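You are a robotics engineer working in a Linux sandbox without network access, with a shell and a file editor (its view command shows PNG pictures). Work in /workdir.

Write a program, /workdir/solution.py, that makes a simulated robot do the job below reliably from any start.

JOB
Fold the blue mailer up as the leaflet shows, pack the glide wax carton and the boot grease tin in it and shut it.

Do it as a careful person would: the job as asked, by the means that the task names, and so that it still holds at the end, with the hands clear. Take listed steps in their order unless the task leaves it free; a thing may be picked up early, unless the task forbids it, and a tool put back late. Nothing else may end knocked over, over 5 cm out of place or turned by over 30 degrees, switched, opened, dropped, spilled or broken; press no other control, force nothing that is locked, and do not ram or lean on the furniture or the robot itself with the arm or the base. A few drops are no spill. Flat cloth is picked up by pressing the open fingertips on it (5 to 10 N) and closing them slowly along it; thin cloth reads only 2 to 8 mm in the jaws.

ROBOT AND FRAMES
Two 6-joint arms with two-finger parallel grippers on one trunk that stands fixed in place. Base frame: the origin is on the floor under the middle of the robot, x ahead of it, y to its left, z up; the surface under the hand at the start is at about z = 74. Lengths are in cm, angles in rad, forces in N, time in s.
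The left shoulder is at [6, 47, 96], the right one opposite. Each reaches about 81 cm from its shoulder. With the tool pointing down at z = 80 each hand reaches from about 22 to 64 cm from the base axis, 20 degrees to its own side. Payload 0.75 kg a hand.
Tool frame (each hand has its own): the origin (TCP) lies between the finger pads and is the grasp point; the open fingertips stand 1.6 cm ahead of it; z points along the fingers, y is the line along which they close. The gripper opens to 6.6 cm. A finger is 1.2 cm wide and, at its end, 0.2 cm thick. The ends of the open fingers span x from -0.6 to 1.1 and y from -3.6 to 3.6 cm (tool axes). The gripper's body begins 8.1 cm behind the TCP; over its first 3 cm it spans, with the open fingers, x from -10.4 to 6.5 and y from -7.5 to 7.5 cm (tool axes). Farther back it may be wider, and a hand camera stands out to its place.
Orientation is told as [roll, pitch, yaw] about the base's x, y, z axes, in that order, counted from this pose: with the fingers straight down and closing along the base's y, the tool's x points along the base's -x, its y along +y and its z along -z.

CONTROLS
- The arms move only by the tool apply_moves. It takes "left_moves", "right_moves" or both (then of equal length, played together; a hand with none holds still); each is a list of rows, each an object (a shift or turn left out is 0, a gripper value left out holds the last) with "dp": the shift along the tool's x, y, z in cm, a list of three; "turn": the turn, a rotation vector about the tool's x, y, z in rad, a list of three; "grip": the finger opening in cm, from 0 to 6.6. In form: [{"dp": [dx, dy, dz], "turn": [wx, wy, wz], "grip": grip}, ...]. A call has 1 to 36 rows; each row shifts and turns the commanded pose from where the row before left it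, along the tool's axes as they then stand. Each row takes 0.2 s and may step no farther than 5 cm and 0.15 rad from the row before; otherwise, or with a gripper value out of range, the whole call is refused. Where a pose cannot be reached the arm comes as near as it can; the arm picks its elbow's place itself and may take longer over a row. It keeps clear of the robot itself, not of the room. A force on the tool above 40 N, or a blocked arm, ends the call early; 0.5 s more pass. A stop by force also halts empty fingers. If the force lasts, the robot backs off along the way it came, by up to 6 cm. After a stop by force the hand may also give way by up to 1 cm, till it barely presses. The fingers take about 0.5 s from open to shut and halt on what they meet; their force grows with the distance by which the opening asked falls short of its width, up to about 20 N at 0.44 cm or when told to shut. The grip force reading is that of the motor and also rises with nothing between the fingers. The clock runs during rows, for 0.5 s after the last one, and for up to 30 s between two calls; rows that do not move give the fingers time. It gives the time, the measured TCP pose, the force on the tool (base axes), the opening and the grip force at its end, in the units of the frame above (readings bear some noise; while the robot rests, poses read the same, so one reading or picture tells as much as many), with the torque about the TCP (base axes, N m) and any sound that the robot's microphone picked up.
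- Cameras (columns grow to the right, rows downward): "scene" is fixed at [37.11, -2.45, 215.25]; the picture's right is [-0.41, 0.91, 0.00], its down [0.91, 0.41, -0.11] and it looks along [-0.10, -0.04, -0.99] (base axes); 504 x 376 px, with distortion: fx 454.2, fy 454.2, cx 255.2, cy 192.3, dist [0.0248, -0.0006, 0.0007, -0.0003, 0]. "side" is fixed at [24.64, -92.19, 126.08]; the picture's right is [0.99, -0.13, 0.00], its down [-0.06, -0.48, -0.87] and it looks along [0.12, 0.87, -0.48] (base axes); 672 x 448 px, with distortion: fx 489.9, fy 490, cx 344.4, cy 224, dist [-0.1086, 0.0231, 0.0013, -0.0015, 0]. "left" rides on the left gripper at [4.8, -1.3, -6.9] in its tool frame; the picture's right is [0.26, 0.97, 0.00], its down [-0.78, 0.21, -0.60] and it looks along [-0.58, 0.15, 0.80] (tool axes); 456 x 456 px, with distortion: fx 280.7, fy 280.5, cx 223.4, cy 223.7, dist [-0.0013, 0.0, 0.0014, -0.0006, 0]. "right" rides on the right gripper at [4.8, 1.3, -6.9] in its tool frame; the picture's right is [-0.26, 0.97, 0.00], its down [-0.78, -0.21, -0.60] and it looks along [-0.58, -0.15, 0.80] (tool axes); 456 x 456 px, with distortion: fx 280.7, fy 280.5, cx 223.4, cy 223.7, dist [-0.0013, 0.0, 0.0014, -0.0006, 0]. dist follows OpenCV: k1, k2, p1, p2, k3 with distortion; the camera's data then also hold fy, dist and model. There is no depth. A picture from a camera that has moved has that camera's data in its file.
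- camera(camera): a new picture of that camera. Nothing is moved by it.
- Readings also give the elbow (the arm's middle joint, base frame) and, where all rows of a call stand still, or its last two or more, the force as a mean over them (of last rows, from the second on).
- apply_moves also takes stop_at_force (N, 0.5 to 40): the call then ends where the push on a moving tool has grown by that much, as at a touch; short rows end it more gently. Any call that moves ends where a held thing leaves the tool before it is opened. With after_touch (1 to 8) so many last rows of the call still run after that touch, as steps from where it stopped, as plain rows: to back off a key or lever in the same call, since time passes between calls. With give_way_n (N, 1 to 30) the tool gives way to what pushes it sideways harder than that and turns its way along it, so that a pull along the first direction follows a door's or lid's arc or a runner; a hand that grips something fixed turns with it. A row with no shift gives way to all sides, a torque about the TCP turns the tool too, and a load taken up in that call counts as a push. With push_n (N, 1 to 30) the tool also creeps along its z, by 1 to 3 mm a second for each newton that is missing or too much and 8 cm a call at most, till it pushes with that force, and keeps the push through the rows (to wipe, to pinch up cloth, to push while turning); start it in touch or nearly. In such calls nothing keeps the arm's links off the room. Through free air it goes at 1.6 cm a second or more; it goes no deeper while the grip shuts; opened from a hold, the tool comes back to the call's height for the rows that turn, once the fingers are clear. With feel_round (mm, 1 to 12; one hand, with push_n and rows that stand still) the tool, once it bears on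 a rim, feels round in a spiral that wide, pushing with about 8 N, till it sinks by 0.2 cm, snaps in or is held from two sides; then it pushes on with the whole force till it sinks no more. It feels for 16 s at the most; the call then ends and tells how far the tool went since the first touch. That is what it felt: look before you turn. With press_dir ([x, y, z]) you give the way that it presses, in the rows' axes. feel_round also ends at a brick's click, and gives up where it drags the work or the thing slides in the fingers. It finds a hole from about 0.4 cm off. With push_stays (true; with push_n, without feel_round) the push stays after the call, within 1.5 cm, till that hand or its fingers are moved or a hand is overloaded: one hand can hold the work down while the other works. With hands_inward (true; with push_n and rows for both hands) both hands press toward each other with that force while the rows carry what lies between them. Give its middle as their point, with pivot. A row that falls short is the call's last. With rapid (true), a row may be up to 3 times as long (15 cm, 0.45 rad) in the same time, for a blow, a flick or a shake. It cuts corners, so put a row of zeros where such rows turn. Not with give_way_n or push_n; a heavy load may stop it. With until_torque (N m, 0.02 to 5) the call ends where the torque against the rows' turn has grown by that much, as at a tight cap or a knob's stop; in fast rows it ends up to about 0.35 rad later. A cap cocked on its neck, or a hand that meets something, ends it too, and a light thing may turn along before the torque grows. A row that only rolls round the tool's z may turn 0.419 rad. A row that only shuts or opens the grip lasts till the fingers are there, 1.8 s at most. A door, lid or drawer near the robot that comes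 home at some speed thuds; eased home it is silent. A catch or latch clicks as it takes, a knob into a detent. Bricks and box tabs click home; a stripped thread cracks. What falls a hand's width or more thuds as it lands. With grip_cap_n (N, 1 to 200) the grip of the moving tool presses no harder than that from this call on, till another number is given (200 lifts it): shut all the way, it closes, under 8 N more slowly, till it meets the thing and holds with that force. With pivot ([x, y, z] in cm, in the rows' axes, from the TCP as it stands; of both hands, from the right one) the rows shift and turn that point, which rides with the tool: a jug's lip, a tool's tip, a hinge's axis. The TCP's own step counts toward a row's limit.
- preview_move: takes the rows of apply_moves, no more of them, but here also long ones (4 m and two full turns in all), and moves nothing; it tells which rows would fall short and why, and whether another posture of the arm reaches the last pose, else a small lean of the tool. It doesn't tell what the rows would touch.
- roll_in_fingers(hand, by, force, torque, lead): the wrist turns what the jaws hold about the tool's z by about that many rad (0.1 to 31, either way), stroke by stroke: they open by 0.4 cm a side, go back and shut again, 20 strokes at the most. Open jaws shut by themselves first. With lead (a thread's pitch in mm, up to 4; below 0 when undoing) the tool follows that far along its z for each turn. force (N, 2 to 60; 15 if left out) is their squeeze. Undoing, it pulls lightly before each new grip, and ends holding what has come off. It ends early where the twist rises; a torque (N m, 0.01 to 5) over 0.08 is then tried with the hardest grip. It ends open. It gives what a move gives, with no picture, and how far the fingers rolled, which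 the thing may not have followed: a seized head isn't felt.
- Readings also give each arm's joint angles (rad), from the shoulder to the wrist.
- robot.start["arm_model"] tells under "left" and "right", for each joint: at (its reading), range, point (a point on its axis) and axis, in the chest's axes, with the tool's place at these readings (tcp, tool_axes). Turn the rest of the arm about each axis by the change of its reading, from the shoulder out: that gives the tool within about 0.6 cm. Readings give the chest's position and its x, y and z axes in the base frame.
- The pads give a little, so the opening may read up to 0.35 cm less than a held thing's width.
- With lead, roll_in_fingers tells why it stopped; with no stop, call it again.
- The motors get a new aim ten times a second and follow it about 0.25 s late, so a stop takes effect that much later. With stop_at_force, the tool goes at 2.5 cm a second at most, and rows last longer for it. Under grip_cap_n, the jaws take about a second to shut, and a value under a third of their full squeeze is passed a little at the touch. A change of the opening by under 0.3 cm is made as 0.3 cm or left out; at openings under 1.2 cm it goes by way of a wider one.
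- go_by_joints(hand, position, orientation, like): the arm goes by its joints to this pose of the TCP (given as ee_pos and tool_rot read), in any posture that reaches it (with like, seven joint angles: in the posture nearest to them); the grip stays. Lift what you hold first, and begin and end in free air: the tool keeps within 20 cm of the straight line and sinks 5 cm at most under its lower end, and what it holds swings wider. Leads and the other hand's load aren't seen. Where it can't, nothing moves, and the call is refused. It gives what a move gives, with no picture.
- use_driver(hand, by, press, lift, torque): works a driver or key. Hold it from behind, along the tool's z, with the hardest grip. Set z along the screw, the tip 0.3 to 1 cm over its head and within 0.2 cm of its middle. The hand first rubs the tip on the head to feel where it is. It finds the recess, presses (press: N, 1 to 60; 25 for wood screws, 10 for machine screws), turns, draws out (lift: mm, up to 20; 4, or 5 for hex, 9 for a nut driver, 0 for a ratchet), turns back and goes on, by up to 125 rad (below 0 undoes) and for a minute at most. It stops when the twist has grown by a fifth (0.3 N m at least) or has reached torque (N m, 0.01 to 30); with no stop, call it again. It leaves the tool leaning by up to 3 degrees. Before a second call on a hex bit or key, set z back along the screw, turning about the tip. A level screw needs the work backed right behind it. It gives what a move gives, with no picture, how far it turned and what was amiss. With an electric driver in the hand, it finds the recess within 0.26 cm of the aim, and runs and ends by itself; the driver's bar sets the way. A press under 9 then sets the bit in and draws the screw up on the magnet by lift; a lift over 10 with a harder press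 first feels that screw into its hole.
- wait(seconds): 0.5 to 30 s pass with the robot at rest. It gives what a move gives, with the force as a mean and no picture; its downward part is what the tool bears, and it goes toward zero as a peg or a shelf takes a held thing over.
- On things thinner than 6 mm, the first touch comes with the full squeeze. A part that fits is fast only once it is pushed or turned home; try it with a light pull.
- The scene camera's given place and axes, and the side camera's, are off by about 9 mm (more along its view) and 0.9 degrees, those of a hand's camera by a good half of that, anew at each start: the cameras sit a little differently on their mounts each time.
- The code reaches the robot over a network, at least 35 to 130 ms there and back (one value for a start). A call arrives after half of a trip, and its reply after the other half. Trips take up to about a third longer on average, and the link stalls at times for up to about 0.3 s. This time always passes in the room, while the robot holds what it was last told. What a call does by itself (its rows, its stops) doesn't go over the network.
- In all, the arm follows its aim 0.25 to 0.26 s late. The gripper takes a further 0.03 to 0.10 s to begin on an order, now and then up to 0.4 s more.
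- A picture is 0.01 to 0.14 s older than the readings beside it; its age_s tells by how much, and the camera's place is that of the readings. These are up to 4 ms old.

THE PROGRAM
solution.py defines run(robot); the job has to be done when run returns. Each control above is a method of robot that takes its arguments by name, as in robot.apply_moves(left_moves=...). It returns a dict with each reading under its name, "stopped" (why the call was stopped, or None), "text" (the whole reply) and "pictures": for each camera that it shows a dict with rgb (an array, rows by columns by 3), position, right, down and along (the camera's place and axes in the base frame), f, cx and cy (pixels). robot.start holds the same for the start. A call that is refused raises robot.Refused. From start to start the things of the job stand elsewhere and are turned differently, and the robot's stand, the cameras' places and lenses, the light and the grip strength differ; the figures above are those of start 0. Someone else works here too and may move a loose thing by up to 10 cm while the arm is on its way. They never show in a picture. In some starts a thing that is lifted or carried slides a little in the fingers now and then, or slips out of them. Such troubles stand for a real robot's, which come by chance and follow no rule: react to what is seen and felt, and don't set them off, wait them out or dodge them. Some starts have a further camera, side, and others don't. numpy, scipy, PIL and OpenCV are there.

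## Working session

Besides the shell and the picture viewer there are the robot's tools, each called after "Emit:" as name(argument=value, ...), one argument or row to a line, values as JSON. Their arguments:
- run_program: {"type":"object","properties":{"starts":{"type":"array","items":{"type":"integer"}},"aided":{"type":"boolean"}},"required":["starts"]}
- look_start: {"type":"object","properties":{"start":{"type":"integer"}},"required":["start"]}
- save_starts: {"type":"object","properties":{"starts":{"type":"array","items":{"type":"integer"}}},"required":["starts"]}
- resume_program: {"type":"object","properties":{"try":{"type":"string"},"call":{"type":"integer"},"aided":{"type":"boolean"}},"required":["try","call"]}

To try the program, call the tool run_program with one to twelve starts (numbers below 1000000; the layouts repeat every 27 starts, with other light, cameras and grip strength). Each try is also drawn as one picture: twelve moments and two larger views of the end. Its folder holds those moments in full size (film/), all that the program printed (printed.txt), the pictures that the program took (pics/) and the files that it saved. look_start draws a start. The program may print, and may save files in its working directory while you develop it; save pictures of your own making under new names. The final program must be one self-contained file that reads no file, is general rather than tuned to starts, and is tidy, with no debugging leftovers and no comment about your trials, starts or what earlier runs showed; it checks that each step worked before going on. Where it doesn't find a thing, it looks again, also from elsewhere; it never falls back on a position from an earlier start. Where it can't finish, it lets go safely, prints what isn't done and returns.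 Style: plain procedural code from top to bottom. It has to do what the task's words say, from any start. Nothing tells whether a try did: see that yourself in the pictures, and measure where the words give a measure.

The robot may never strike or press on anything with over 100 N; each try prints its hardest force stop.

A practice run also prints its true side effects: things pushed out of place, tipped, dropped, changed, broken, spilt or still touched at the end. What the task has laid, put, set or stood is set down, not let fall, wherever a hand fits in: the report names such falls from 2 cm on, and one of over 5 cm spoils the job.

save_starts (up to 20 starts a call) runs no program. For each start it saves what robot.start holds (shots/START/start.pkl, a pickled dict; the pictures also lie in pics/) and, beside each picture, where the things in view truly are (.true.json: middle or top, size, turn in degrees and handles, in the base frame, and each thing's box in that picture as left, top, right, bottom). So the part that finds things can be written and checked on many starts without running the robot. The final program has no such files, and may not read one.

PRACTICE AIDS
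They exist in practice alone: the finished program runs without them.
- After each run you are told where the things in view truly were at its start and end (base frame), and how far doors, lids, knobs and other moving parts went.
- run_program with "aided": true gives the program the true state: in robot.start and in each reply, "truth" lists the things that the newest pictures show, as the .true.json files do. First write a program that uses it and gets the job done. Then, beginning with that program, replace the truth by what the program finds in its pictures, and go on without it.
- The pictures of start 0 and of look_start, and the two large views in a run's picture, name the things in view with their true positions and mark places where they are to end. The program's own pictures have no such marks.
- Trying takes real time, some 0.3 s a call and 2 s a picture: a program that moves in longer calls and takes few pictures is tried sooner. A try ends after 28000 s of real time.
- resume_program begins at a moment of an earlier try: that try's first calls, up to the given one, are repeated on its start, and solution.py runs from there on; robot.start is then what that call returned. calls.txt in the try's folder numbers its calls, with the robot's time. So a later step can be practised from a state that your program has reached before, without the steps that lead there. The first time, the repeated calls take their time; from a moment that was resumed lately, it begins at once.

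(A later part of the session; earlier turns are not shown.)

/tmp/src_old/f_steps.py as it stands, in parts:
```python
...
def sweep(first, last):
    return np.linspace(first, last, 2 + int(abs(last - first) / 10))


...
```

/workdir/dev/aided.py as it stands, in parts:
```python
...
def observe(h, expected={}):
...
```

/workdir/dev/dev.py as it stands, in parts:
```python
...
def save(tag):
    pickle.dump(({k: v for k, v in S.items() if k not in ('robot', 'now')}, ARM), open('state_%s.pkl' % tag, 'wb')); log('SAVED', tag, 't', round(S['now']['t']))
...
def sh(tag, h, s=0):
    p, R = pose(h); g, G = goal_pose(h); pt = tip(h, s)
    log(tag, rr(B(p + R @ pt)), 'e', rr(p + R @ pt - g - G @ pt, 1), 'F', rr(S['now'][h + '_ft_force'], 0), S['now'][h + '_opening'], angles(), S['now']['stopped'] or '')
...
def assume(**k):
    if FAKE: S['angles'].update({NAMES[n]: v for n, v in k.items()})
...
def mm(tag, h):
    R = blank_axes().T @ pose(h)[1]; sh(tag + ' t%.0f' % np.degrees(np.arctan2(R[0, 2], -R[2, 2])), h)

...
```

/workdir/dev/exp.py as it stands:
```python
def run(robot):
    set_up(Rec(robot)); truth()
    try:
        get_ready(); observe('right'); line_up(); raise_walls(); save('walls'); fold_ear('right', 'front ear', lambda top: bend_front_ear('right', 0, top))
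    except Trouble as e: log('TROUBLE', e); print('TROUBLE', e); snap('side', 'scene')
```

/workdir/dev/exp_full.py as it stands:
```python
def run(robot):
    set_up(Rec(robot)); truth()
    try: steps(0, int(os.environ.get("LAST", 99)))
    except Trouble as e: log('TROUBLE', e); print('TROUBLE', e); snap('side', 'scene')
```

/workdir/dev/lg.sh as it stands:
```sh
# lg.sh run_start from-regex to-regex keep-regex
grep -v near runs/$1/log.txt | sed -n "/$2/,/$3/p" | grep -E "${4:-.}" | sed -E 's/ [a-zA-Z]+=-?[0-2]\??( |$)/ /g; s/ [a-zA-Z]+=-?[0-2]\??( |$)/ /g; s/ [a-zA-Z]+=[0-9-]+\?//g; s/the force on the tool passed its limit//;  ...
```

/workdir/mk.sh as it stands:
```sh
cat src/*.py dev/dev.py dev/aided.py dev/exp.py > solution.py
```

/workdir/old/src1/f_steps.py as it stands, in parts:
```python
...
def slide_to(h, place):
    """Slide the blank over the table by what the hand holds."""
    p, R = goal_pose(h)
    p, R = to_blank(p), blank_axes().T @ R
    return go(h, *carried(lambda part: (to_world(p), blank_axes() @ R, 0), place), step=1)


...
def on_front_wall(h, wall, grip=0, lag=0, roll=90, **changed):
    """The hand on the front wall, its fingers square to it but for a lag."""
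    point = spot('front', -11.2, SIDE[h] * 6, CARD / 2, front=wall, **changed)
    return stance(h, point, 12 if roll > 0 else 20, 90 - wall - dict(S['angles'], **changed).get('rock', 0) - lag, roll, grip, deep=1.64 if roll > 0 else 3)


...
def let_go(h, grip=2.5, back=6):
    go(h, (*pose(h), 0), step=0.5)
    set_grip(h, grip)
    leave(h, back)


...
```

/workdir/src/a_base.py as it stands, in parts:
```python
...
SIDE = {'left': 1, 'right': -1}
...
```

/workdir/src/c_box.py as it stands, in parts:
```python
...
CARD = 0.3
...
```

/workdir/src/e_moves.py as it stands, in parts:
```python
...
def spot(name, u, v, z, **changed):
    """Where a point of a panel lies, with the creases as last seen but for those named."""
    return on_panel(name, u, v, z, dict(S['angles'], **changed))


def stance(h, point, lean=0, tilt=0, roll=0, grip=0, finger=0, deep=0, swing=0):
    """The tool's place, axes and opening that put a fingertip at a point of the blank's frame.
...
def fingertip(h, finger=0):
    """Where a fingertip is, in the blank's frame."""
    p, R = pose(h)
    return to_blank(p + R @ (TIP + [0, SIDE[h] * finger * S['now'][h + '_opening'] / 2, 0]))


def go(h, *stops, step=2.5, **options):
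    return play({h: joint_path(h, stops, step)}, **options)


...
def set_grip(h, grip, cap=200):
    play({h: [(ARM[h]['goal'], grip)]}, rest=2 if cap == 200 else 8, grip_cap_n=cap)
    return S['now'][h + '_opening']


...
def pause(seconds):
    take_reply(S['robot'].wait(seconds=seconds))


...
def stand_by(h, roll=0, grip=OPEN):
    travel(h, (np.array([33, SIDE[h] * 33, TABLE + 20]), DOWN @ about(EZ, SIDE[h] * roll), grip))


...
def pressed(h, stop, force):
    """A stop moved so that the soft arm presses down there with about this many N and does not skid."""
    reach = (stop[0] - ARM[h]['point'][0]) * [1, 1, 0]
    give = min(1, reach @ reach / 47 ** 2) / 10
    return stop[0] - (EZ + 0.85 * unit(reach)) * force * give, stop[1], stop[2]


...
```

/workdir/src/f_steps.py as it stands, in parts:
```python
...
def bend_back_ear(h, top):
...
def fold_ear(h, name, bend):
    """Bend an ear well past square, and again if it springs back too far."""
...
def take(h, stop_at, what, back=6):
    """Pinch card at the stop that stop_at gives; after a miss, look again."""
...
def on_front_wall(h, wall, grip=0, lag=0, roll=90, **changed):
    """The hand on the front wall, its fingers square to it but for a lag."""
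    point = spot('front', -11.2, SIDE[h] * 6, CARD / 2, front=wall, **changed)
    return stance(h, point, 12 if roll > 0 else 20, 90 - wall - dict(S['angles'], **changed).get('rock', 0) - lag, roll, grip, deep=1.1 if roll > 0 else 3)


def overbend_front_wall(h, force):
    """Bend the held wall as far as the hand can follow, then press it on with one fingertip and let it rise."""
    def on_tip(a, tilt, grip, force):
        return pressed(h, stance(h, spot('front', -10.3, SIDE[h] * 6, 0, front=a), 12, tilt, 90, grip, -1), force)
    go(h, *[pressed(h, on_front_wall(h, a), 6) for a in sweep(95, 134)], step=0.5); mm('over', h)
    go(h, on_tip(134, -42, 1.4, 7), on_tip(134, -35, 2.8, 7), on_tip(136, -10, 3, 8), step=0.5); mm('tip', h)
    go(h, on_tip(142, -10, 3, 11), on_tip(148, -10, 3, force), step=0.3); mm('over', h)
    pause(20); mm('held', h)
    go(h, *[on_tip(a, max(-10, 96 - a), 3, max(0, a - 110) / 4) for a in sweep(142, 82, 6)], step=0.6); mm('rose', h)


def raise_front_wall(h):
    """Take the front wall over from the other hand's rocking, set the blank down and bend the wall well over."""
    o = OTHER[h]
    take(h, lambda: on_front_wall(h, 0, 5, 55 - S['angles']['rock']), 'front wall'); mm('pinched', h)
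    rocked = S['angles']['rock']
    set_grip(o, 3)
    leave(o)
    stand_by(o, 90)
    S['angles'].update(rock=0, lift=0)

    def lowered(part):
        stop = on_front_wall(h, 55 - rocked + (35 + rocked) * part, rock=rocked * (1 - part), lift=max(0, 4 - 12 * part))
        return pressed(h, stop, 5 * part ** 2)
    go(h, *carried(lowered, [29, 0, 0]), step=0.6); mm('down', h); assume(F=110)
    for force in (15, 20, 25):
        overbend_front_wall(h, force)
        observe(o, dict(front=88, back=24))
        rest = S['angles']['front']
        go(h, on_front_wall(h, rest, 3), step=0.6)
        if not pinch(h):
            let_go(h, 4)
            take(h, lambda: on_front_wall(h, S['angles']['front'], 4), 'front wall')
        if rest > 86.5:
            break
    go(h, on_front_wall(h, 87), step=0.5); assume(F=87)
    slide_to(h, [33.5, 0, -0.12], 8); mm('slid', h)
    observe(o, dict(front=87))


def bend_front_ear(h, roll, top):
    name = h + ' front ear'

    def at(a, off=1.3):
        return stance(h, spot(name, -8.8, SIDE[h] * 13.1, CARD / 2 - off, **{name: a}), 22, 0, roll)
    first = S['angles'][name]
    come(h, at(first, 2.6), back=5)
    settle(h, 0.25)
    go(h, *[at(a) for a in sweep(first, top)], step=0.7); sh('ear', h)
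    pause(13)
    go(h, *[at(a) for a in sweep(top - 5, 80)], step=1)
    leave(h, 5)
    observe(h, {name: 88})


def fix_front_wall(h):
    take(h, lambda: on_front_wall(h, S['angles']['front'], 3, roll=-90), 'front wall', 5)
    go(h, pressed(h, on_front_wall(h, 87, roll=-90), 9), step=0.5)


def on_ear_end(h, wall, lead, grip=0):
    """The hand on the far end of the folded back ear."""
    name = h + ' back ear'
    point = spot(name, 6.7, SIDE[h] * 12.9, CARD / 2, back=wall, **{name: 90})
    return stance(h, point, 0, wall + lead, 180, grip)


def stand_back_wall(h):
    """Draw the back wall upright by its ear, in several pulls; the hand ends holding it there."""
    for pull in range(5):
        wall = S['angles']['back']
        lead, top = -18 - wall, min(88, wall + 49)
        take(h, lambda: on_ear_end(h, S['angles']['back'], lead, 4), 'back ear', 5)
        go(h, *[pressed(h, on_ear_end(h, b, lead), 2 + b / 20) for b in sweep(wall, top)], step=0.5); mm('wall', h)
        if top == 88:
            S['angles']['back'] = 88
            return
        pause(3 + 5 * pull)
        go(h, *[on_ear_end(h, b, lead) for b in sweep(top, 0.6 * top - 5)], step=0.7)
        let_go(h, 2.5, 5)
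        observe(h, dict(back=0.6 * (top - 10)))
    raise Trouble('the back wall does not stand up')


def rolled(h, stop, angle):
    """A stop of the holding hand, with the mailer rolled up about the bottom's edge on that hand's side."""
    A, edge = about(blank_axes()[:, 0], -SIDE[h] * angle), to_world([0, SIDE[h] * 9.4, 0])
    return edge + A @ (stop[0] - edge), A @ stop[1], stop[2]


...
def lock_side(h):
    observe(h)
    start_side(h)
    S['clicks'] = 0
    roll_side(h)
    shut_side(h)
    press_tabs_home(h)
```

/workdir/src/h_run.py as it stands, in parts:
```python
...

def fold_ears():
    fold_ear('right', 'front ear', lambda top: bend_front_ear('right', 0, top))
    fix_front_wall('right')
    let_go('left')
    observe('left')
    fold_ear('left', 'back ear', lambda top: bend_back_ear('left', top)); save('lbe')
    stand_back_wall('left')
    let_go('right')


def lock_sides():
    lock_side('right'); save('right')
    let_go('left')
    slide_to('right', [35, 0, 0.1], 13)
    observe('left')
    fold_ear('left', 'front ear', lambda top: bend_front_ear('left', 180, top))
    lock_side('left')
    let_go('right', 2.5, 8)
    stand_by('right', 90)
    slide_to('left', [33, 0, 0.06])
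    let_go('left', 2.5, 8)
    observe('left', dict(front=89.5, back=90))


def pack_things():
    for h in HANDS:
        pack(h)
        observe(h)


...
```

```bash
cd /workdir; for s in 2 15 25; do echo == $s; W=130 dev/lg.sh 053_start$s gauge XXXX | grep -v " lag " | head -${N:-44}; done
```

```text
== 2
52 gauge [-0.533,0.049,0.01]
58 obs r M[34.1,10.9],38 
74 dragged [-4.06,-20.51,0.07] e [0.2,0.3,0.2] F [6,5,-4] 0.0 M[36.9,-0.3],39  
74 dragged [4.94,13.6,0.48] e [1,0.4,0.6] F [-5,13,15] 0.0 M[36.9,-0.3],39  
85 obs r M[36.1,-1.4],41 
101 dragged [0.57,-20.86,0.36] e [1.1,0.2,0.8] F [10,2,3] 0.0 M[31.3,-3.1],18  
101 dragged [3.05,20.19,0.41] e [-0.6,-0.9,0.6] F [-11,5,17] 0.0 M[31.3,-3.1],18  
112 obs r M[31.5,-2.5],15 
122 obs r M[31.5,-2.5],15 
129 ease [8.26,-14.36,0.14] e [-0.5,0.3,-0.1] F [7,-6,7] 6.61 M[31.5,-2.4],15  
130 up [8.17,-12.81,3.79] e [-0.1,0.3,0.7] F [0,-11,2] 6.61 M[31.4,-2.3],15 rbe=42 
138 obs r M[31.4,-2.3],15 rbe=22
146 under [8.55,-12.83,0.43] e [0,-0,-0.1] F [-8,-6,5] 2.97 M[31.4,-2.3],15 rbe=22 
147 top [9.01,-5.7,2.33] e [0.6,-0.2,0.1] F [-8,-7,4] 2.97 M[31.4,-2.3],15 rbe=152 
155 obs r M[31.4,-2.3],15 rbe=86
157 SAVED ear t 271
168 obs r M[31.5,-2.5],15 rbe=86
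176 wall t52 [5.92,-9.04,3.94] e [0.2,0,0.3] F [0,-0,7] 0.17 M[31.5,-2.5],15 B=61 rbe=90 
178 down t20 [7.73,-9.23,3.08] e [0.2,-0.2,0] F [-6,-9,2] 0.17 M[31.4,-2.5],15 B=29 rbe=90 
185 obs l M[31.4,-2.4],15 B=28 rbe=90
190 rocked t-15 [9.3,-9.04,4.8] e [0.1,-0,-0.1] F [-10,-10,2] 0.17 M[30.4,0.3],0,t37 B=28 rbe=88 
194 obs l M[30.4,0.3],0,t37 B=28 rbe=88
200 pinched t35 [-6.82,5.69,13.9] e [0.2,-0.1,0.2] F [0,-4,-3] 0.32 M[30.2,0.3],1,t37 B=28 F=10 L=3 rbe=86 
205 down t1 [-5.52,5.47,5.34] e [0.3,-0.6,1.2] F [-6,12,16] 0.24 M[29.9,0.4],0 B=27 F=86 rbe=86 
206 over t-43 [-1.84,5.5,4.06] e [0.9,-0.7,1.3] F [-5,6,10] 0.24 M[29.9,0.6],0 B=27 F=133 rbe=86 
207 tip t-10 [-1.03,6.28,2.7] e [0.2,-0.3,0.3] F [8,-11,-6] 3.04 M[34.7,0.2],-8,t2 B=25 F=66 rbe=86 
208 over t-9 [-0.68,6.53,1.63] e [0.3,-0.6,0.6] F [2,-3,6] 3.04 M[35.1,0.2],-10 B=25 F=67 rbe=86 
209 held t-10 [-0.68,6.87,1.23] e [0.3,-0.2,0.2] F [-1,-1,4] 3.04 M[35,0.3],-9 B=25 F=69 rbe=86 
210 rose t14 [-4.67,5.79,5.3] e [0.3,-0.2,0.2] F [4,-11,-6] 2.97 M[34.1,0.4],-7 B=25 F=60 rbe=86 
214 obs r M[34.1,0.4],-7 B=25 F=60 rbe=86
215   STOP None ["arm can: row 5 (row 5: the arm would meet the robot's body; short by 0.4 cm and 0.052 rad)"]
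217 over t-44 [-2.55,5.48,3.82] e [0.2,-0.7,1] F [-5,4,15] 0.24 M[33.6,0.9],-6 B=25 F=136 rbe=86 
218 tip t-11 [-1.88,6.51,1.88] e [-0.5,0.1,-0.5] F [10,-11,-6] 3.11 M[38.1,0.2],-15 B=24 F=72 rbe=86 
219 over t-11 [-1.69,6.83,0.86] e [-0.3,-0.4,0.4] F [2,-3,17] 3.01 M[38.3,0.2],-15 B=24 F=72 rbe=86 
220 held t-10 [-1.67,6.82,0.9] e [-0.3,-0.4,0.4] F [-0,-2,16] 3.04 M[38.3,0.2],-15 B=24 F=72 rbe=86 
221 rose t13 [-5.39,6.05,4.57] e [-0.4,0.1,-0.5] F [6,-10,-6] 3.11 M[37,0.3],-11 B=24 F=67 rbe=86 
225 obs r M[37,0.3],-11 B=24 F=67 rbe=86 
230 TROUBLE the left hand cannot reach [35.9  6.7 78. ]
== 15
51 gauge [0.033,0.159,0.006]
57 obs r M[23.9,-11.8],3 
73 dragged [4.17,-20.93,0.29] e [0.5,-0.2,0.4] F [-8,-7,10] 0.0 M[28.3,-4.5],9  
73 dragged [3.68,20.03,0.39] e [0,-0.9,0.5] F [4,-7,2] 0.0 M[28.3,-4.5],9  
84 obs r M[28.5,-3.9],8 
96 obs r M[28.5,-4.1],8 
105 ease [8.27,-13.99,0.06] e [-0.5,0.8,0.1] F [8,-1,-6] 6.6 M[28.4,-3.9],8  
106 up [8.15,-12.83,3.35] e [0.2,0.1,0.5] F [5,-8,-1] 6.6 M[28.4,-3.9],8 rbe=40 
114 obs r M[28.4,-3.8],8 rbe=19
121 under [8.58,-12.79,0.53] e [0.1,-0,0.1] F [-6,-4,5] 2.98 M[28.4,-3.8],8 rbe=19 
122 top [8.79,-5.62,2.13] e [0.3,-0.3,-0.1] F [-7,-6,5] 3.0 M[28.4,-3.8],8 rbe=151 
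130 obs r M[28.4,-3.8],8 rbe=90
132 SAVED ear t 224
143 obs r M[28.4,-3.9],8 rbe=90
152 wall t52 [5.89,-9.09,3.6] e [0.2,-0.1,-0] F [1,2,3] 0.19 M[28.2,-3.9],7 B=56 rbe=89 
154 down t20 [7.58,-9.03,2.88] e [0,-0,-0.2] F [-5,-6,-1] 0.19 M[28.2,-3.9],7 B=24 rbe=90 
161 obs l M[28.3,-3.9],7 B=24 rbe=90
166 rocked t-15 [9.41,-8.91,5.02] e [0.2,0.1,0.1] F [-10,-10,1] 0.19 M[29.6,0.2],-1,t34 B=24 rbe=87 
170 obs l M[29.6,0.2],-1,t34 B=24 rbe=87
177 pinched t35 [-7.71,5.78,12.7] e [0,0,0] F [1,-7,1] 0.43 M[29.4,0.2],1,t34 B=24 F=8 L=4 rbe=85 
182 down t1 [-5.53,5.34,5.22] e [0.3,-0.8,1] F [-5,11,13] 0.36 M[30.1,0.4],0 B=24 F=80 rbe=85 
183 over t-44 [-1.9,5.39,3.79] e [0.9,-0.8,1] F [-5,7,10] 0.26 M[29.4,0.4],0 B=24 F=134 rbe=85 
184 tip t-10 [-1.24,6.1,2.76] e [0,-0.5,0.3] F [6,-9,-5] 3.12 M[34.3,0.7],0,t2 B=23 F=70 rbe=85 
185 over t-10 [-0.97,6.55,1.28] e [-0,-0.5,0.3] F [0,-2,5] 3.12 M[35,0.8],0 B=23 F=69 rbe=85 
186 held t-10 [-1.04,6.83,0.91] e [-0.1,-0.3,-0.1] F [-0,0,2] 3.12 M[35,0.8],0 B=23 F=69 rbe=85 
187 rose t14 [-5.06,5.72,5.19] e [-0.1,-0.3,0.1] F [3,-9,-4] 3.12 M[34.2,0.7],2 B=23 F=60 rbe=85 
191 obs r M[34.2,0.7],2 B=23 F=60 rbe=85
192   STOP None ["arm can: row 3 (row 3: the arm would meet the robot's body; short by 0.3 cm and 0.035 rad)"]
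194 over t-44 [-2.63,5.69,3.47] e [0.2,-0.5,0.7] F [-6,4,14] 0.26 M[33.7,0.9],2 B=23 F=137 rbe=85 
195 tip t-11 [-1.79,6.76,1.84] e [-0.5,0.2,-0.6] F [8,-9,-6] 2.83 M[36.8,1.2],0 B=24 F=92 rbe=85 
196 over t-10 [-1.75,7.12,0.69] e [-0.5,-0.3,0.2] F [0,0,18] 2.98 M[37.1,1.2],0 B=25 F=89 rbe=85 
197 held t-10 [-1.75,7.07,0.72] e [-0.5,-0.4,0.2] F [-4,2,17] 3.0 M[37.1,1.2],0 B=25 F=89 rbe=85 
198 rose t13 [-5.32,6.28,4.44] e [-0.3,0.3,-0.7] F [5,-9,-4] 3.12 M[37.3,0.9],0 B=25 F=70 rbe=85 
202 obs r M[37.3,0.9],0 B=25 F=70 rbe=85 
208 over t-44 [-2.7,5.81,3.34] e [0.1,-0.3,0.6] F [-9,6,8] 0.24 M[37.3,0.9],0 B=25 F=133 rbe=85 
209 tip t-10 [-1.74,6.19,2.74] e [-0.4,-0.3,0.3] F [7,-9,-0] 2.86 M[37.9,0.9],0 B=26 F=127 rbe=85 
210 over t-10 [-2.07,6.24,1.45] e [-0.5,-1.4,1.5] F [2,-5,22] 2.95 M[37.9,0.9],0 B=26 F=140 lfe=-6 rbe=85 rfe=-6 
211 held t-10 [-2.13,6.24,1.33] e [-0.5,-1.4,1.3] F [-2,-2,19] 2.93 M[37.9,0.9],0 B=26 F=141 lfe=-10 rbe=85 rfe=-10 
212 rose t14 [-5.06,6.06,5.02] e [-0.1,0.1,-0.1] F [6,-9,-5] 3.12 M[39.8,1],0 B=31 F=82 rbe=85 
216 obs r M[39.8,1],0 B=31 F=82 rbe=85 
221 slid t4 [-6.03,5.93,4.45] e [0.4,-0.4,0.8] F [5,-9,5] 0.24 M[33.9,0.2],-6 B=23 F=84 rbe=85 
225 obs r M[33.8,0.2],-6 B=23 F=83 rbe=85 
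225 SAVED walls t 431
231 ear [-2.57,-6,3.81] e [0.4,-0.1,0.2] F [-5,-8,3] 0.0 M[33.9,0.5],-4 B=23 F=84 rbe=85 rfe=141 
== 25
51 gauge [0.442,0.356,0.013]
57 obs r M[22.3,-3.2],4 
74 dragged [3.69,-20.16,0.27] e [-0.1,0.5,0.4] F [-10,-4,10] 0.0 M[27,-3.2],8  
74 dragged [3.5,20.25,0.27] e [-0.3,-0.6,0.3] F [-8,4,8] 0.0 M[27,-3.2],8  
85 obs r M[27.4,-3.4],8 
97 obs r M[27.5,-3.5],8 
106 ease [8.41,-14.09,-0.01] e [-0.3,0.7,0.1] F [7,-3,-6] 6.59 M[27.4,-3.5],8  
107 up [8.24,-13.08,3.23] e [0.1,0.1,0.4] F [3,-8,-2] 6.59 M[27.4,-3.4],8 rbe=38 
115 obs r M[27.4,-3.4],8 rbe=18
121 under [8.72,-13.01,0.58] e [0.2,-0.2,0.1] F [-6,-4,4] 2.96 M[27.4,-3.4],8 rbe=18 
122 top [9.06,-5.56,2.4] e [0.6,-0.2,0.2] F [-6,-6,4] 2.96 M[27.4,-3.4],8 rbe=148 
130 obs r M[27.4,-3.4],8 rbe=88
132 SAVED ear t 231
144 obs r M[27.5,-3.7],8 rbe=88
149 wall t52 [5.82,-9.16,3.57] e [0.1,-0.1,-0] F [1,2,4] 0.2 M[27.3,-3.7],7 B=58 rbe=89 
151 down t20 [7.65,-9.07,2.94] e [0.1,-0.1,-0.1] F [-5,-8,-1] 0.2 M[27.3,-3.8],7 B=26 rbe=90 
158 obs l M[27.2,-3.8],7 B=26 rbe=89
164 rocked t-15 [9.29,-8.87,4.97] e [0,0.1,0] F [-10,-10,3] 0.2 M[29.3,-0.1],-1,t35 B=26 rbe=87 
168 obs l M[29.3,-0.1],-1,t36 B=26 rbe=87
174 pinched t35 [-7.21,5.66,13.18] e [0.2,-0.1,0.1] F [1,5,3] 0.39 M[29.1,-0.1],0,t35 B=25 F=9 L=3 rbe=86 
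179 down t1 [-5.49,5.51,5.26] e [0.3,-0.6,1.1] F [-4,11,17] 0.27 M[29,0.1],-1 B=26 F=86 rbe=86 
180 over t-44 [-2.05,5.6,3.82] e [0.7,-0.6,1] F [-4,5,12] 0.23 M[28.5,0.3],-1 B=25 F=134 rbe=86 
181 tip t-10 [-1.31,6.41,2.45] e [-0.1,-0.2,0] F [7,-10,-6] 2.85 M[33.5,0],-8,t3 B=23 F=68 rbe=86 
182 over t-10 [-0.85,6.73,1.3] e [0.1,-0.4,0.3] F [1,-3,5] 2.89 M[33.9,0.1],-9 B=23 F=70 rbe=86 
183 held t-10 [-0.9,6.98,1] e [0,-0.1,0] F [1,-0,3] 2.89 M[33.8,0.2],-9 B=23 F=71 rbe=86 
184 rose t14 [-4.98,5.91,5.03] e [0,-0.1,-0.1] F [4,-9,-5] 2.85 M[31.4,0],-1,t8 B=23 F=64 rbe=86 
188 obs r M[31.4,0],-1,t8 B=23 F=64 rbe=86
189   STOP None ["arm can: row 3 (row 3: the arm would meet the robot's body; short by 0.3 cm and 0.052 rad)"]
191 over t-45 [-3.39,5.99,2.66] e [-0.6,-0.2,-0.1] F [-9,8,8] 0.2 M[31.2,0.4],-1 B=24 F=134 rbe=86 
192 tip t-11 [-1.75,6.71,1.83] e [-0.5,0.2,-0.6] F [8,-10,-6] 2.85 M[35.4,0.2],-9,t1 B=24 F=75 rbe=86 
193 over t-10 [-1.56,7.03,0.7] e [-0.3,-0.4,0.2] F [-2,1,15] 3.0 M[35.7,0.2],-10 B=24 F=72 rbe=86 
194 held t-10 [-1.56,7.02,0.69] e [-0.3,-0.4,0.2] F [-2,2,14] 3.0 M[35.7,0.2],-10 B=24 F=72 rbe=86 
195 rose t14 [-5.3,6.16,4.57] e [-0.3,0.2,-0.5] F [4,-10,-5] 3.08 M[34.6,0],-6 B=26 F=66 rbe=86 
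199 obs r M[34.6,0],-6 B=26 F=66 rbe=86
200   STOP None ["arm can: row 4 (row 4: the arm would meet the robot's body; short by 0.3 cm and 0.035 rad)"]
202 over t-43 [-2.65,5.68,3.43] e [0.2,-0.5,0.7] F [-7,4,12] 0.23 M[34.4,0.2],-5 B=25 F=135 rbe=86 
203 tip t-11 [-1.94,6.67,1.7] e [-0.6,0.2,-0.7] F [8,-10,-7] 3.12 M[37.6,-0.2],-11 B=28 F=84 rbe=86 
204 over t-10 [-1.84,6.99,0.62] e [-0.2,-0.6,0.6] F [1,-2,20] 3.0 M[37.8,-0.3],-12 B=29 F=82 rbe=86 
205 held t-9 [-1.82,6.97,0.63] e [-0.2,-0.6,0.6] F [-0,2,18] 3.04 M[37.8,-0.3],-12 B=29 F=82 rbe=86 
206 rose t14 [-5.38,6.2,4.38] e [-0.4,0.3,-0.7] F [5,-9,-5] 3.12 M[37.4,-0.5],-10 B=27 F=69 rbe=86 
210 obs r M[37.4,-0.5],-10 B=27 F=69 rbe=86
219 slid t4 [-5.66,5.8,4.34] e [0.7,-0.5,0.8] F [4,-3,6] 0.23 M[33.9,0.1],-5 B=24 F=83 rbe=86 
223 obs r M[33.8,0.1],-5 B=24 F=83 rbe=86
223 SAVED walls t 441
```

```bash
cd /workdir; python3 - <<'E'
s=open('src/f_steps.py').read()
a=s.index('def overbend_front_wall'); b=s.index('def raise_front_wall')
s=s[:a]+s[b:]
a=s.index("    for force in (15, 20, 25):"); b=s.index('def bend_front_ear')
s=s[:a]+'''    go(h, *[pressed(h, on_front_wall(h, a), 6) for a in sweep(95, 137)], step=0.5); mm('over', h)
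    pause(12)
    go(h, *[pressed(h, on_front_wall(h, a), (a - 80) / 11) for a in sweep(135, 87)], step=0.7); mm('back', h); assume(F=87)
    slide_to(h, [32.5, 0, -0.06], 8); mm('slid', h)
    observe(o, dict(front=86, back=25))


'''+s[b:]
s=s.replace("deep=1.1 if roll > 0 else 3","deep=1.64 if roll > 0 else 3")
s=s.replace("point = spot(name, 6.7, SIDE[h] * 12.9, CARD / 2, back=wall, **{name: 90})","point = spot(name, 8.7, SIDE[h] * 12.3, CARD / 2, back=wall, **{name: 90})")
s=s.replace("lead, top = -18 - wall, min(88, wall + 49)","lead, top = -16 - wall, min(88, wall + 49)")
s=s.replace('''def rolled(h, stop, angle):''','''def on_ears(h, z, grip=0):
    """The hand across the ends of both ears of its side."""
    return stance(h, [1.15, SIDE[h] * 9, z], 0, 32, 180, grip)


def hold_ears(h):
    """Pinch both ears at once and push them down through the fingers, so that both walls stand square."""
    take(h, lambda: on_ears(h, 1.8, 3.5), 'ears', 7); sh('both', h)
    set_grip(h, 0, 11); sh('light', h)
    for force in (12, 18, 24, 30):
        if fingertip(h)[2] > 0.85:
            go(h, pressed(h, on_ears(h, fingertip(h)[2]), force), step=0.4); sh('press%d' % force, h)
    set_grip(h, 0); sh('firm', h)
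    go(h, pressed(h, on_ears(h, fingertip(h)[2] + 0.2), 7), step=0.3); sh('eased', h); assume(F=90, B=90)


def rolled(h, stop, angle):''')
open('src/f_steps.py','w').write(s)
s=open('src/h_run.py').read()
a=s.index('def fold_ears'); b=s.index('def pack_things')
s=s[:a]+'''def fold_ears():
    fold_ear('right', 'front ear', lambda top: bend_front_ear('right', 0, top))
    fix_front_wall('right')
    let_go('left')
    observe('left')
    fold_ear('left', 'front ear', lambda top: bend_front_ear('left', 0, top))
    fold_ear('left', 'back ear', lambda top: bend_back_ear('left', top)); save('lbe')
    stand_back_wall('left')
    let_go('right')
    observe('right', dict(front=81))


def lock_sides():
    hold_ears('right')
    let_go('left')
    slide_to('right', [35, 0, 0.1], 7); sh('slid', 'right')
    lock_side('left'); save('left')
    let_go('right', 2.5, 8)
    slide_to('left', [34, 0, -0.12], 10)
    lock_side('right')
    let_go('left', 2.5, 8)
    stand_by('left', 90)
    slide_to('right', [33, 0, 0.06])
    let_go('right', 2.5, 8)
    observe('right', dict(front=89.5, back=90))


'''+s[b:]
open('src/h_run.py','w').write(s)
E
cp dev/exp_full.py dev/exp.py; ./mk.sh; python3 dev/fake.py start 25 v 2>&1 | grep -E "near|wrist|==|TROUBLE|SAVED|both|ear |wall t|Error|line" | cut -c1-100 | tail -50
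```

```text
226 ear [-2.83,5.94,3.5] e [-0,-0,-0] F [1,-2,-0] 0 M[22.3,-3.2],4  
249 SAVED lbe t 0
254 wall t33 [2.98,9.37,3.41] e [0,0,-0] F [1,-2,-0] 0 M[22.3,-3.2],4  
267   near ld405/plate=0.6
268 wall t33 [2.12,9.41,2.69] e [-0,0,-0] F [1,-2,-0] 0 M[22.3,-3.2],4  
282 wall t26 [2.08,9.42,2.66] e [0,0,0] F [1,-2,-0] 0 M[22.3,-3.2],4  
282   near rrail/plate=0.4
283   near rrail/plate=0.4
284   near rrail/plate=0.4
289 SAVED fold_ears t 0
289 == lock_sides
290   near rd405/plate=0.4
291   near rd405/plate=-1.0
292   near rd405/plate=-1.0
293 both [1.12,-9,1.78] e [0,0,0] F [1,-0,-1] 0.5 M[22.3,-3.2],4  
293   near rd405/plate=-1.0
294   near rd405/plate=-1.0 rrail/front=0.2 rrail/right front ear=0.6
295   near rd405/plate=-1.0 rrail/front=0.2 rrail/right front ear=0.6
296   near rd405/plate=-1.0 rrail/front=-0.1 rrail/right front ear=-0.0
301   near rd405/plate=-1.0 rrail/front=0.3 rrail/right front ear=0.5
302   near rrail/front=0.4 rrail/right front ear=0.7
306   near rrail/front=0.4 rrail/right front ear=0.7
310   near rrail/front=0.4
313   wrist 0.18
315   wrist 0.18
327   near lrail/left inner=0.5
329   wrist 0.21
342 SAVED left t 0
342   near rrail/front=0.4
343   near rrail/front=0.4
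344   near rrail/front=0.4
345   near rd405/plate=-0.1
358   wrist 0.14
360   wrist 0.14
372   near rrail/right inner=0.5
373   wrist 0.24
374   wrist 0.18
400 SAVED lock_sides t 0
400 == pack_things
405   near ld405/plate=0.5 ld405/left wing=0.6
406   near ld405/plate=0.6
433 SAVED pack_things t 0
433 == fold_lid
458   near lrail/left wing=-0.6 lcam/left wing=0.6
472   near rrail/right wing=-0.6 rcam/right wing=0.6
487 SAVED fold_lid t 0
487 == shut_mailer
491   near lrail/flap=-0.2
492   near lrail/flap=-0.1 lrail/plate=0.5
502 SAVED shut_mailer t 0
```

```bash
cd /workdir; sed -i 's/stance(h, \[1.15, SIDE\[h\] \* 9, z\], 0, 32, 180, grip)/stance(h, [0.95, SIDE[h] * 9, z], 0, 27, 180, grip)/; s/slide_to(h, \[32.5, 0, -0.06\], 8)/slide_to(h, [33.5, 0, -0.04], 8)/' src/f_steps.py; sed -i "s/slide_to('left', \[34, 0, -0.12\], 10)/slide_to('left', [33.5, 0, -0.12], 10)/" src/h_run.py; ./mk.sh; python3 dev/fake.py start 25 2>&1 | grep -E "near|wrist|==|TROUBLE|SAVED|Error|line" | cut -c1-100 | head -32 | tr '\n' ';'
```

```text
0 == get_ready;53 SAVED get_ready t 0;53 == clear_table;107 SAVED clear_table t 0;107 == raise_walls;149 SAVED ear t 0;191   near lrail/left back ear=0.6 lrail/back=0.7;199 SAVED raise_walls t 0;199 == fold_ears;202   near h:d405/rail=0.2;204   near h:d405/rail=0.4;212   near h:d405/cam=0.3;213   near h:d405/cam=0.4;249 SAVED lbe t 0;289 SAVED fold_ears t 0;289 == lock_sides;291   near rd405/plate=0.1;292   near rd405/plate=0.2;293   near rd405/plate=0.2;294   near rd405/plate=-0.4;295   near rd405/plate=-0.4;296   near rd405/plate=-0.3 rrail/front=0.4 rrail/right front ear=0.5;301   near rd405/plate=0.1 rrail/front=0.6;302   near rrail/front=0.6;306   near rrail/front=0.6;310   near rrail/front=0.6;313   wrist 0.18;315   wrist 0.18;327   near lrail/left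 inner=0.5;329   wrist 0.21;342 SAVED left t 0;342   near rrail/front=0.6;
```

Emit:
run_program(
  starts=[0,2,15,25],
  aided=true,
)

```text
start 0: the program ran to its end; ended at 868 s after 475 calls; force stops 7, the hardest at 55 N; side effects: coach mailer is still touched; coach mailer right front ear is still touched; coach mailer right back ear is still touched; coach mailer left side is still touched; coach mailer left inner is still touched; picture: runs/054_start0/film.png
truly, at the start (base frame, cm): blue mailer middle [32.4, -14.9, 74.1], turned -85.0 degrees; glide wax carton middle [29.8, 22.1, 74.9], turned -142.0 degrees; blue mailer inside top [32.8, -14.8, 74.3], turned -85.0 degrees; boot grease tin middle [33.0, -44.3, 74.9], turned -34.0 degrees; blue mailer right inner wall middle [34.1, -34.2, 74.1], turned to 0.0 degrees (shut 90.0, open 0.0); blue mailer left wall top middle [31.1, 1.1, 74.1], turned to 0.0 degrees (shut 90.0, open 0.0); blue mailer left inner wall middle [30.8, 4.5, 74.1], turned to 0.0 degrees (shut 90.0, open 0.0); blue mailer right wall top middle [33.8, -30.8, 74.1], turned to 0.0 degrees (shut 90.0, open 0.0); blue mailer left outer wall middle [31.4, -2.4, 74.1], turned to -0.0 degrees (shut 90.0, open 0.0); blue mailer left back ear middle [40.1, -2.7, 74.1], turned to 0.0 degrees (shut 90.0, open 0.0); blue mailer right outer wall middle [33.5, -27.3, 74.1], turned to -0.0 degrees (shut 90.0, open 0.0); blue mailer right back ear middle [42.1, -25.6, 74.1], turned to 0.0 degrees (shut 90.0, open 0.0); blue mailer left front ear middle [22.8, -4.2, 74.1], turned to -0.0 degrees (shut 90.0, open 0.0); blue mailer left lid wing middle [48.9, -2.9, 74.1], turned to 0.0 degrees (shut 90.0, open 0.0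); blue mailer right front ear middle [24.8, -27.1, 74.1], turned to -0.0 degrees (shut 90.0, open 0.0); blue mailer back wall middle [41.2, -14.1, 74.1], turned to -0.0 degrees (shut 90.0, open 0.0)
truly, at the end (base frame, cm): blue mailer middle [35.7, -1.0, 74.2], turned -87.0 degrees; glide wax carton middle [43.6, 28.9, 74.9], turned -23.0 degrees; blue mailer inside top [36.1, -1.0, 74.3], turned -87.0 degrees; boot grease tin middle [44.1, -44.8, 74.9], turned -33.0 degrees; blue mailer left front ear middle [31.7, 7.8, 77.5], turned to 89.6 degrees (shut 90.0, open 0.0); blue mailer left outer wall middle [35.3, 8.3, 77.4], turned to 90.1 degrees (shut 90.0, open 0.0); blue mailer left inner wall middle [35.3, 7.7, 77.6], turned to 113.0 degrees (shut 90.0, open 0.0); blue mailer right front ear middle [32.5, -10.3, 77.5], turned to 86.5 degrees (shut 90.0, open 0.0); blue mailer right back ear middle [39.6, -10.0, 77.4], turned to 87.7 degrees (shut 90.0, open 0.0); blue mailer right outer wall middle [36.2, -13.5, 74.2], turned to 0.7 degrees (shut 90.0, open 0.0); blue mailer left wall top middle [35.3, 7.9, 80.6], turned to 66.9 degrees (shut 90.0, open 0.0); blue mailer left back ear middle [38.8, 8.1, 77.5], turned to 89.6 degrees (shut 90.0, open 0.0); blue mailer right wall top middle [36.4, -17.0, 74.2], turned to 0.2 degrees (shut 90.0, open 0.0); blue mailer front wall middle [29.6, -1.3, 77.3], turned to 82.2 degrees (shut 90.0, open 0.0); blue mailer right inner wall middle [36.5, -20.4, 74.3], turned to 0.0 degrees (shut 90.0, open 0.0); blue mailer back wall middle [41.7, -0.8, 77.3], turned to 83.7 degrees (shut 90.0, open 0.0)
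truly, parts that move: blue mailer right inner wall turns from 90 (shut) to 0 (open) degrees: 0 at the start, 0 to 0.2 on the way, 0 at the end; blue mailer left wall top turns from 90 (shut) to 0 (open) degrees: 0 at the start, -0.4 to 77.6 on the way, 66.9 at the end; blue mailer left inner wall turns from 90 (shut) to 0 (open) degrees: 0 at the start, 0 to 116.8 on the way, 113 at the end; blue mailer right wall top turns from 90 (shut) to 0 (open) degrees: 0 at the start, -0.2 to 0.2 on the way, 0.2 at the end; blue mailer left outer wall turns from 90 (shut) to 0 (open) degrees: -0 at the start, -4.9 to 90.3 on the way, 90.1 at the end; blue mailer left back ear turns from 90 (shut) to 0 (open) degrees: 0 at the start, 0 to 157.5 on the way, 89.6 at the end; blue mailer right outer wall turns from 90 (shut) to 0 (open) degrees: -0 at the start, -0 to 10.7 on the way, 0.7 at the end; blue mailer right back ear turns from 90 (shut) to 0 (open) degrees: 0 at the start, 0 to 151.3 on the way, 87.7 at the end
TROUBLE the left inner wall's tabs do not click home

start 2: the program ran to its end; ended at 925 s after 490 calls; force stops 19, the hardest at 54 N; side effects: coach mailer right front ear is still touched; coach mailer right back ear is still touched; coach mailer left inner is still touched; picture: runs/054_start2/film.png
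truly, at the start (base frame, cm): blue mailer middle [34.1, 10.9, 74.1], turned -52.0 degrees; glide wax carton middle [34.7, 43.2, 74.9], turned 89.0 degrees; blue mailer inside top [34.4, 11.2, 74.3], turned -52.0 degrees; boot grease tin middle [52.0, -23.3, 74.9], turned -71.0 degrees; blue mailer left lid wing middle [41.3, 30.0, 74.1], turned to 0.0 degrees (shut 90.0, open 0.0); blue mailer right front ear middle [34.5, -3.5, 74.1], turned to -0.0 degrees (shut 90.0, open 0.0); blue mailer left back ear middle [33.8, 25.3, 74.1], turned to 0.0 degrees (shut 90.0, open 0.0); blue mailer lid middle [47.8, 21.8, 74.1], turned to -0.0 degrees (shut 90.0, open 0.0); blue mailer tuck flap middle [54.3, 26.9, 74.1], turned to -0.0 degrees (shut 90.0, open 0.0); blue mailer right wall top middle [44.0, -1.6, 74.1], turned to 0.0 degrees (shut 90.0, open 0.0); blue mailer right outer wall middle [41.9, 1.1, 74.1], turned to -0.0 degrees (shut 90.0, open 0.0); blue mailer right inner wall middle [46.2, -4.3, 74.1], turned to 0.0 degrees (shut 90.0, open 0.0); blue mailer back wall middle [41.0, 16.4, 74.1], turned to -0.0 degrees (shut 90.0, open 0.0); blue mailer front wall middle [27.2, 5.5, 74.1], turned to 0.0 degrees (shut 90.0, open 0.0); blue mailer left outer wall middle [26.3, 20.7, 74.1], turned to -0.0 degrees (shut 90.0, open 0.0); blue mailer left wall top middle [24.2, 23.5, 74.1], turned to 0.0 degrees (shut 90.0, open 0.0)
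truly, at the end (base frame, cm): blue mailer middle [38.8, -3.5, 74.1], turned -86.0 degrees; glide wax carton middle [44.7, 42.9, 74.9], turned 158.0 degrees; blue mailer inside top [39.2, -3.5, 74.3], turned -86.0 degrees; boot grease tin middle [50.7, -28.8, 74.9], turned -71.0 degrees; blue mailer right back ear middle [42.6, -12.1, 77.2], turned to 94.1 degrees (shut 90.0, open 0.0); blue mailer right front ear middle [35.7, -12.5, 77.5], turned to 95.0 degrees (shut 90.0, open 0.0); blue mailer left front ear middle [34.6, 5.2, 77.5], turned to 89.7 degrees (shut 90.0, open 0.0); blue mailer right outer wall middle [39.7, -16.0, 74.2], turned to 0.5 degrees (shut 90.0, open 0.0); blue mailer left inner wall middle [38.0, 9.6, 74.5], turned to 148.3 degrees (shut 90.0, open 0.0); blue mailer left outer wall middle [38.0, 9.0, 74.1], turned to -0.0 degrees (shut 90.0, open 0.0); blue mailer left wall top middle [37.8, 12.4, 74.3], turned to 32.3 degrees (shut 90.0, open 0.0); blue mailer right wall top middle [39.9, -19.5, 74.2], turned to -0.0 degrees (shut 90.0, open 0.0); blue mailer left back ear middle [41.5, 5.4, 77.2], turned to 96.9 degrees (shut 90.0, open 0.0); blue mailer front wall middle [32.7, -3.9, 77.2], turned to 80.6 degrees (shut 90.0, open 0.0); blue mailer back wall middle [44.5, -3.1, 77.3], turned to 89.6 degrees (shut 90.0, open 0.0); blue mailer right inner wall middle [40.1, -22.9, 74.2], turned to 0.0 degrees (shut 90.0, open 0.0)
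truly, parts that move: blue mailer left lid wing turns from 90 (shut) to 0 (open) degrees: 0 at the start, -0.7 to 1.5 on the way, -0.7 at the end; blue mailer right front ear turns from 90 (shut) to 0 (open) degrees: -0 at the start, -1.7 to 147.9 on the way, 95 at the end; blue mailer left back ear turns from 90 (shut) to 0 (open) degrees: 0 at the start, -0.7 to 162.5 on the way, 96.9 at the end; blue mailer lid turns from 90 (shut) to 0 (open) degrees: -0 at the start, -0.1 to 4.4 on the way, 0.1 at the end; blue mailer tuck flap turns from 90 (shut) to 0 (open) degrees: -0 at the start, -0 to 0.6 on the way, 0.6 at the end; blue mailer right wall top turns from 90 (shut) to 0 (open) degrees: 0 at the start, -0.1 to 0 on the way, -0 at the end; blue mailer right outer wall turns from 90 (shut) to 0 (open) degrees: -0 at the start, -0 to 8.1 on the way, 0.5 at the end; blue mailer right inner wall turns from 90 (shut) to 0 (open) degrees: 0 at the start, 0 to 0.1 on the way, 0 at the end
TROUBLE the left inner wall's tabs do not click home

start 15: the program ran to its end; ended at 872 s after 481 calls; force stops 6, the hardest at 57 N; side effects: coach mailer is still touched; coach mailer right front ear is still touched; coach mailer right back ear is still touched; coach mailer left side is still touched; coach mailer left inner is still touched; coach mailer front is still touched; picture: runs/054_start15/film.png
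truly, at the start (base frame, cm): blue mailer middle [23.9, -11.8, 74.1], turned -87.0 degrees; glide wax carton middle [37.9, 14.7, 74.9], turned 82.0 degrees; blue mailer inside top [24.3, -11.8, 74.3], turned -87.0 degrees; boot grease tin middle [36.0, -32.2, 74.9], turned 59.0 degrees; blue mailer left back ear middle [32.0, 0.1, 74.1], turned to 0.0 degrees (shut 90.0, open 0.0); blue mailer right lid wing middle [41.9, -21.5, 74.1], turned to 0.0 degrees (shut 90.0, open 0.0); blue mailer left lid wing middle [40.9, -0.5, 74.1], turned to 0.0 degrees (shut 90.0, open 0.0); blue mailer right back ear middle [33.1, -22.9, 74.1], turned to 0.0 degrees (shut 90.0, open 0.0); blue mailer right inner wall middle [24.8, -31.2, 74.1], turned to 0.0 degrees (shut 90.0, open 0.0); blue mailer left wall top middle [23.1, 4.1, 74.1], turned to 0.0 degrees (shut 90.0, open 0.0); blue mailer left outer wall middle [23.3, 0.6, 74.1], turned to -0.0 degrees (shut 90.0, open 0.0); blue mailer left inner wall middle [23.0, 7.5, 74.1], turned to 0.0 degrees (shut 90.0, open 0.0); blue mailer right wall top middle [24.7, -27.8, 74.1], turned to 0.0 degrees (shut 90.0, open 0.0); blue mailer right outer wall middle [24.5, -24.3, 74.1], turned to -0.0 degrees (shut 90.0, open 0.0); blue mailer back wall middle [32.7, -11.4, 74.1], turned to -0.0 degrees (shut 90.0, open 0.0); blue mailer lid middle [41.3, -11.0, 74.1], turned to -0.0 degrees (shut 90.0, open 0.0)
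truly, at the end (base frame, cm): blue mailer middle [36.0, -1.1, 74.2], turned -90.0 degrees; glide wax carton middle [44.3, 28.6, 74.9], turned 157.0 degrees; blue mailer inside top [36.4, -1.1, 74.3], turned -90.0 degrees; boot grease tin middle [44.2, -32.1, 74.9], turned 59.0 degrees; blue mailer left front ear middle [32.3, 7.8, 77.5], turned to 90.0 degrees (shut 90.0, open 0.0); blue mailer right front ear middle [32.4, -10.4, 77.5], turned to 83.5 degrees (shut 90.0, open 0.0); blue mailer left outer wall middle [35.9, 8.2, 77.3], turned to 90.4 degrees (shut 90.0, open 0.0); blue mailer right outer wall middle [36.0, -13.6, 74.2], turned to 0.5 degrees (shut 90.0, open 0.0); blue mailer left inner wall middle [35.9, 7.5, 77.7], turned to 119.3 degrees (shut 90.0, open 0.0); blue mailer right back ear middle [39.3, -10.3, 77.3], turned to 84.8 degrees (shut 90.0, open 0.0); blue mailer left wall top middle [35.9, 7.8, 80.6], turned to 60.3 degrees (shut 90.0, open 0.0); blue mailer left back ear middle [39.2, 7.9, 77.3], turned to 89.9 degrees (shut 90.0, open 0.0); blue mailer right wall top middle [36.1, -17.1, 74.2], turned to 0.3 degrees (shut 90.0, open 0.0); blue mailer front wall middle [29.8, -1.2, 77.3], turned to 81.2 degrees (shut 90.0, open 0.0); blue mailer right inner wall middle [36.1, -20.6, 74.3], turned to 0.2 degrees (shut 90.0, open 0.0); blue mailer back wall middle [41.8, -1.1, 77.3], turned to 87.3 degrees (shut 90.0, open 0.0)
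truly, parts that move: blue mailer left back ear turns from 90 (shut) to 0 (open) degrees: 0 at the start, 0 to 155.9 on the way, 89.9 at the end; blue mailer right lid wing turns from 90 (shut) to 0 (open) degrees: 0 at the start, 0 to 0 on the way, 0 at the end; blue mailer left lid wing turns from 90 (shut) to 0 (open) degrees: 0 at the start, -0.5 to 1.5 on the way, -0.5 at the end; blue mailer right back ear turns from 90 (shut) to 0 (open) degrees: 0 at the start, 0 to 153.2 on the way, 84.8 at the end; blue mailer right inner wall turns from 90 (shut) to 0 (open) degrees: 0 at the start, 0 to 0.2 on the way, 0.2 at the end; blue mailer left wall top turns from 90 (shut) to 0 (open) degrees: 0 at the start, -0.1 to 78 on the way, 60.3 at the end; blue mailer left outer wall turns from 90 (shut) to 0 (open) degrees: -0 at the start, -0 to 90.4 on the way, 90.4 at the end; blue mailer left inner wall turns from 90 (shut) to 0 (open) degrees: 0 at the start, 0 to 120 on the way, 119.3 at the end
TROUBLE the left inner wall's tabs do not click home

start 25: the program ran to its end; ended at 830 s after 445 calls; force stops 5, the hardest at 51 N; side effects: coach mailer is still touched; coach mailer right back ear is still touched; coach mailer left side is still touched; coach mailer left inner is still touched; picture: runs/054_start25/film.png
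truly, at the start (base frame, cm): blue mailer middle [22.3, -3.2, 74.1], turned -86.0 degrees; glide wax carton middle [33.2, 25.3, 74.9], turned 154.0 degrees; blue mailer inside top [22.7, -3.2, 74.3], turned -86.0 degrees; boot grease tin middle [31.9, -40.8, 74.9], turned 40.0 degrees; blue mailer left back ear middle [30.1, 8.9, 74.1], turned to 0.0 degrees (shut 90.0, open 0.0); blue mailer left lid wing middle [39.0, 8.5, 74.1], turned to 0.0 degrees (shut 90.0, open 0.0); blue mailer back wall middle [31.1, -2.6, 74.1], turned to -0.0 degrees (shut 90.0, open 0.0); blue mailer lid middle [39.7, -2.0, 74.1], turned to -0.0 degrees (shut 90.0, open 0.0); blue mailer left outer wall middle [21.4, 9.3, 74.1], turned to -0.0 degrees (shut 90.0, open 0.0); blue mailer right back ear middle [31.7, -14.1, 74.1], turned to 0.0 degrees (shut 90.0, open 0.0); blue mailer left wall top middle [21.2, 12.7, 74.1], turned to 0.0 degrees (shut 90.0, open 0.0); blue mailer right inner wall middle [23.6, -22.6, 74.1], turned to 0.0 degrees (shut 90.0, open 0.0); blue mailer right wall top middle [23.4, -19.2, 74.1], turned to 0.0 degrees (shut 90.0, open 0.0); blue mailer left inner wall middle [20.9, 16.2, 74.1], turned to 0.0 degrees (shut 90.0, open 0.0); blue mailer tuck flap middle [47.9, -1.4, 74.1], turned to -0.0 degrees (shut 90.0, open 0.0); blue mailer right lid wing middle [40.4, -12.5, 74.1], turned to 0.0 degrees (shut 90.0, open 0.0)
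truly, at the end (base frame, cm): blue mailer middle [34.7, -1.2, 74.1], turned -88.0 degrees; glide wax carton middle [43.9, 28.2, 74.9], turned 157.0 degrees; blue mailer inside top [35.1, -1.2, 74.3], turned -88.0 degrees; boot grease tin middle [43.6, -40.3, 74.9], turned 40.0 degrees; blue mailer left front ear middle [30.7, 7.6, 77.5], turned to 90.0 degrees (shut 90.0, open 0.0); blue mailer left outer wall middle [34.3, 8.1, 77.3], turned to 90.4 degrees (shut 90.0, open 0.0); blue mailer left inner wall middle [34.4, 7.5, 77.7], turned to 117.6 degrees (shut 90.0, open 0.0); blue mailer right back ear middle [38.3, -10.2, 77.2], turned to 85.7 degrees (shut 90.0, open 0.0); blue mailer right outer wall middle [35.2, -13.7, 74.2], turned to 0.8 degrees (shut 90.0, open 0.0); blue mailer right front ear middle [31.4, -10.5, 77.5], turned to 85.5 degrees (shut 90.0, open 0.0); blue mailer left wall top middle [34.4, 7.8, 80.6], turned to 62.1 degrees (shut 90.0, open 0.0); blue mailer left back ear middle [37.6, 7.9, 77.2], turned to 90.0 degrees (shut 90.0, open 0.0); blue mailer right wall top middle [35.3, -17.2, 74.2], turned to 0.1 degrees (shut 90.0, open 0.0); blue mailer front wall middle [28.6, -1.4, 77.2], turned to 81.7 degrees (shut 90.0, open 0.0); blue mailer right inner wall middle [35.5, -20.6, 74.3], turned to 0.0 degrees (shut 90.0, open 0.0); blue mailer back wall middle [40.5, -1.0, 77.3], turned to 88.1 degrees (shut 90.0, open 0.0)
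truly, parts that move: blue mailer left back ear turns from 90 (shut) to 0 (open) degrees: 0 at the start, 0 to 160.8 on the way, 90 at the end; blue mailer left lid wing turns from 90 (shut) to 0 (open) degrees: 0 at the start, -1.1 to 1.4 on the way, -1.1 at the end; blue mailer back wall turns from 90 (shut) to 0 (open) degrees: -0 at the start, -0 to 92.5 on the way, 88.1 at the end; blue mailer lid turns from 90 (shut) to 0 (open) degrees: -0 at the start, -0.5 to 3.6 on the way, -0.4 at the end; blue mailer left outer wall turns from 90 (shut) to 0 (open) degrees: -0 at the start, -1.2 to 90.5 on the way, 90.4 at the end; blue mailer right back ear turns from 90 (shut) to 0 (open) degrees: 0 at the start, 0 to 150 on the way, 85.7 at the end; blue mailer left wall top turns from 90 (shut) to 0 (open) degrees: 0 at the start, -8.8 to 84.4 on the way, 62.1 at the end; blue mailer right inner wall turns from 90 (shut) to 0 (open) degrees: 0 at the start, 0 to 0.1 on the way, 0 at the end
TROUBLE the left inner wall's tabs do not click home
```

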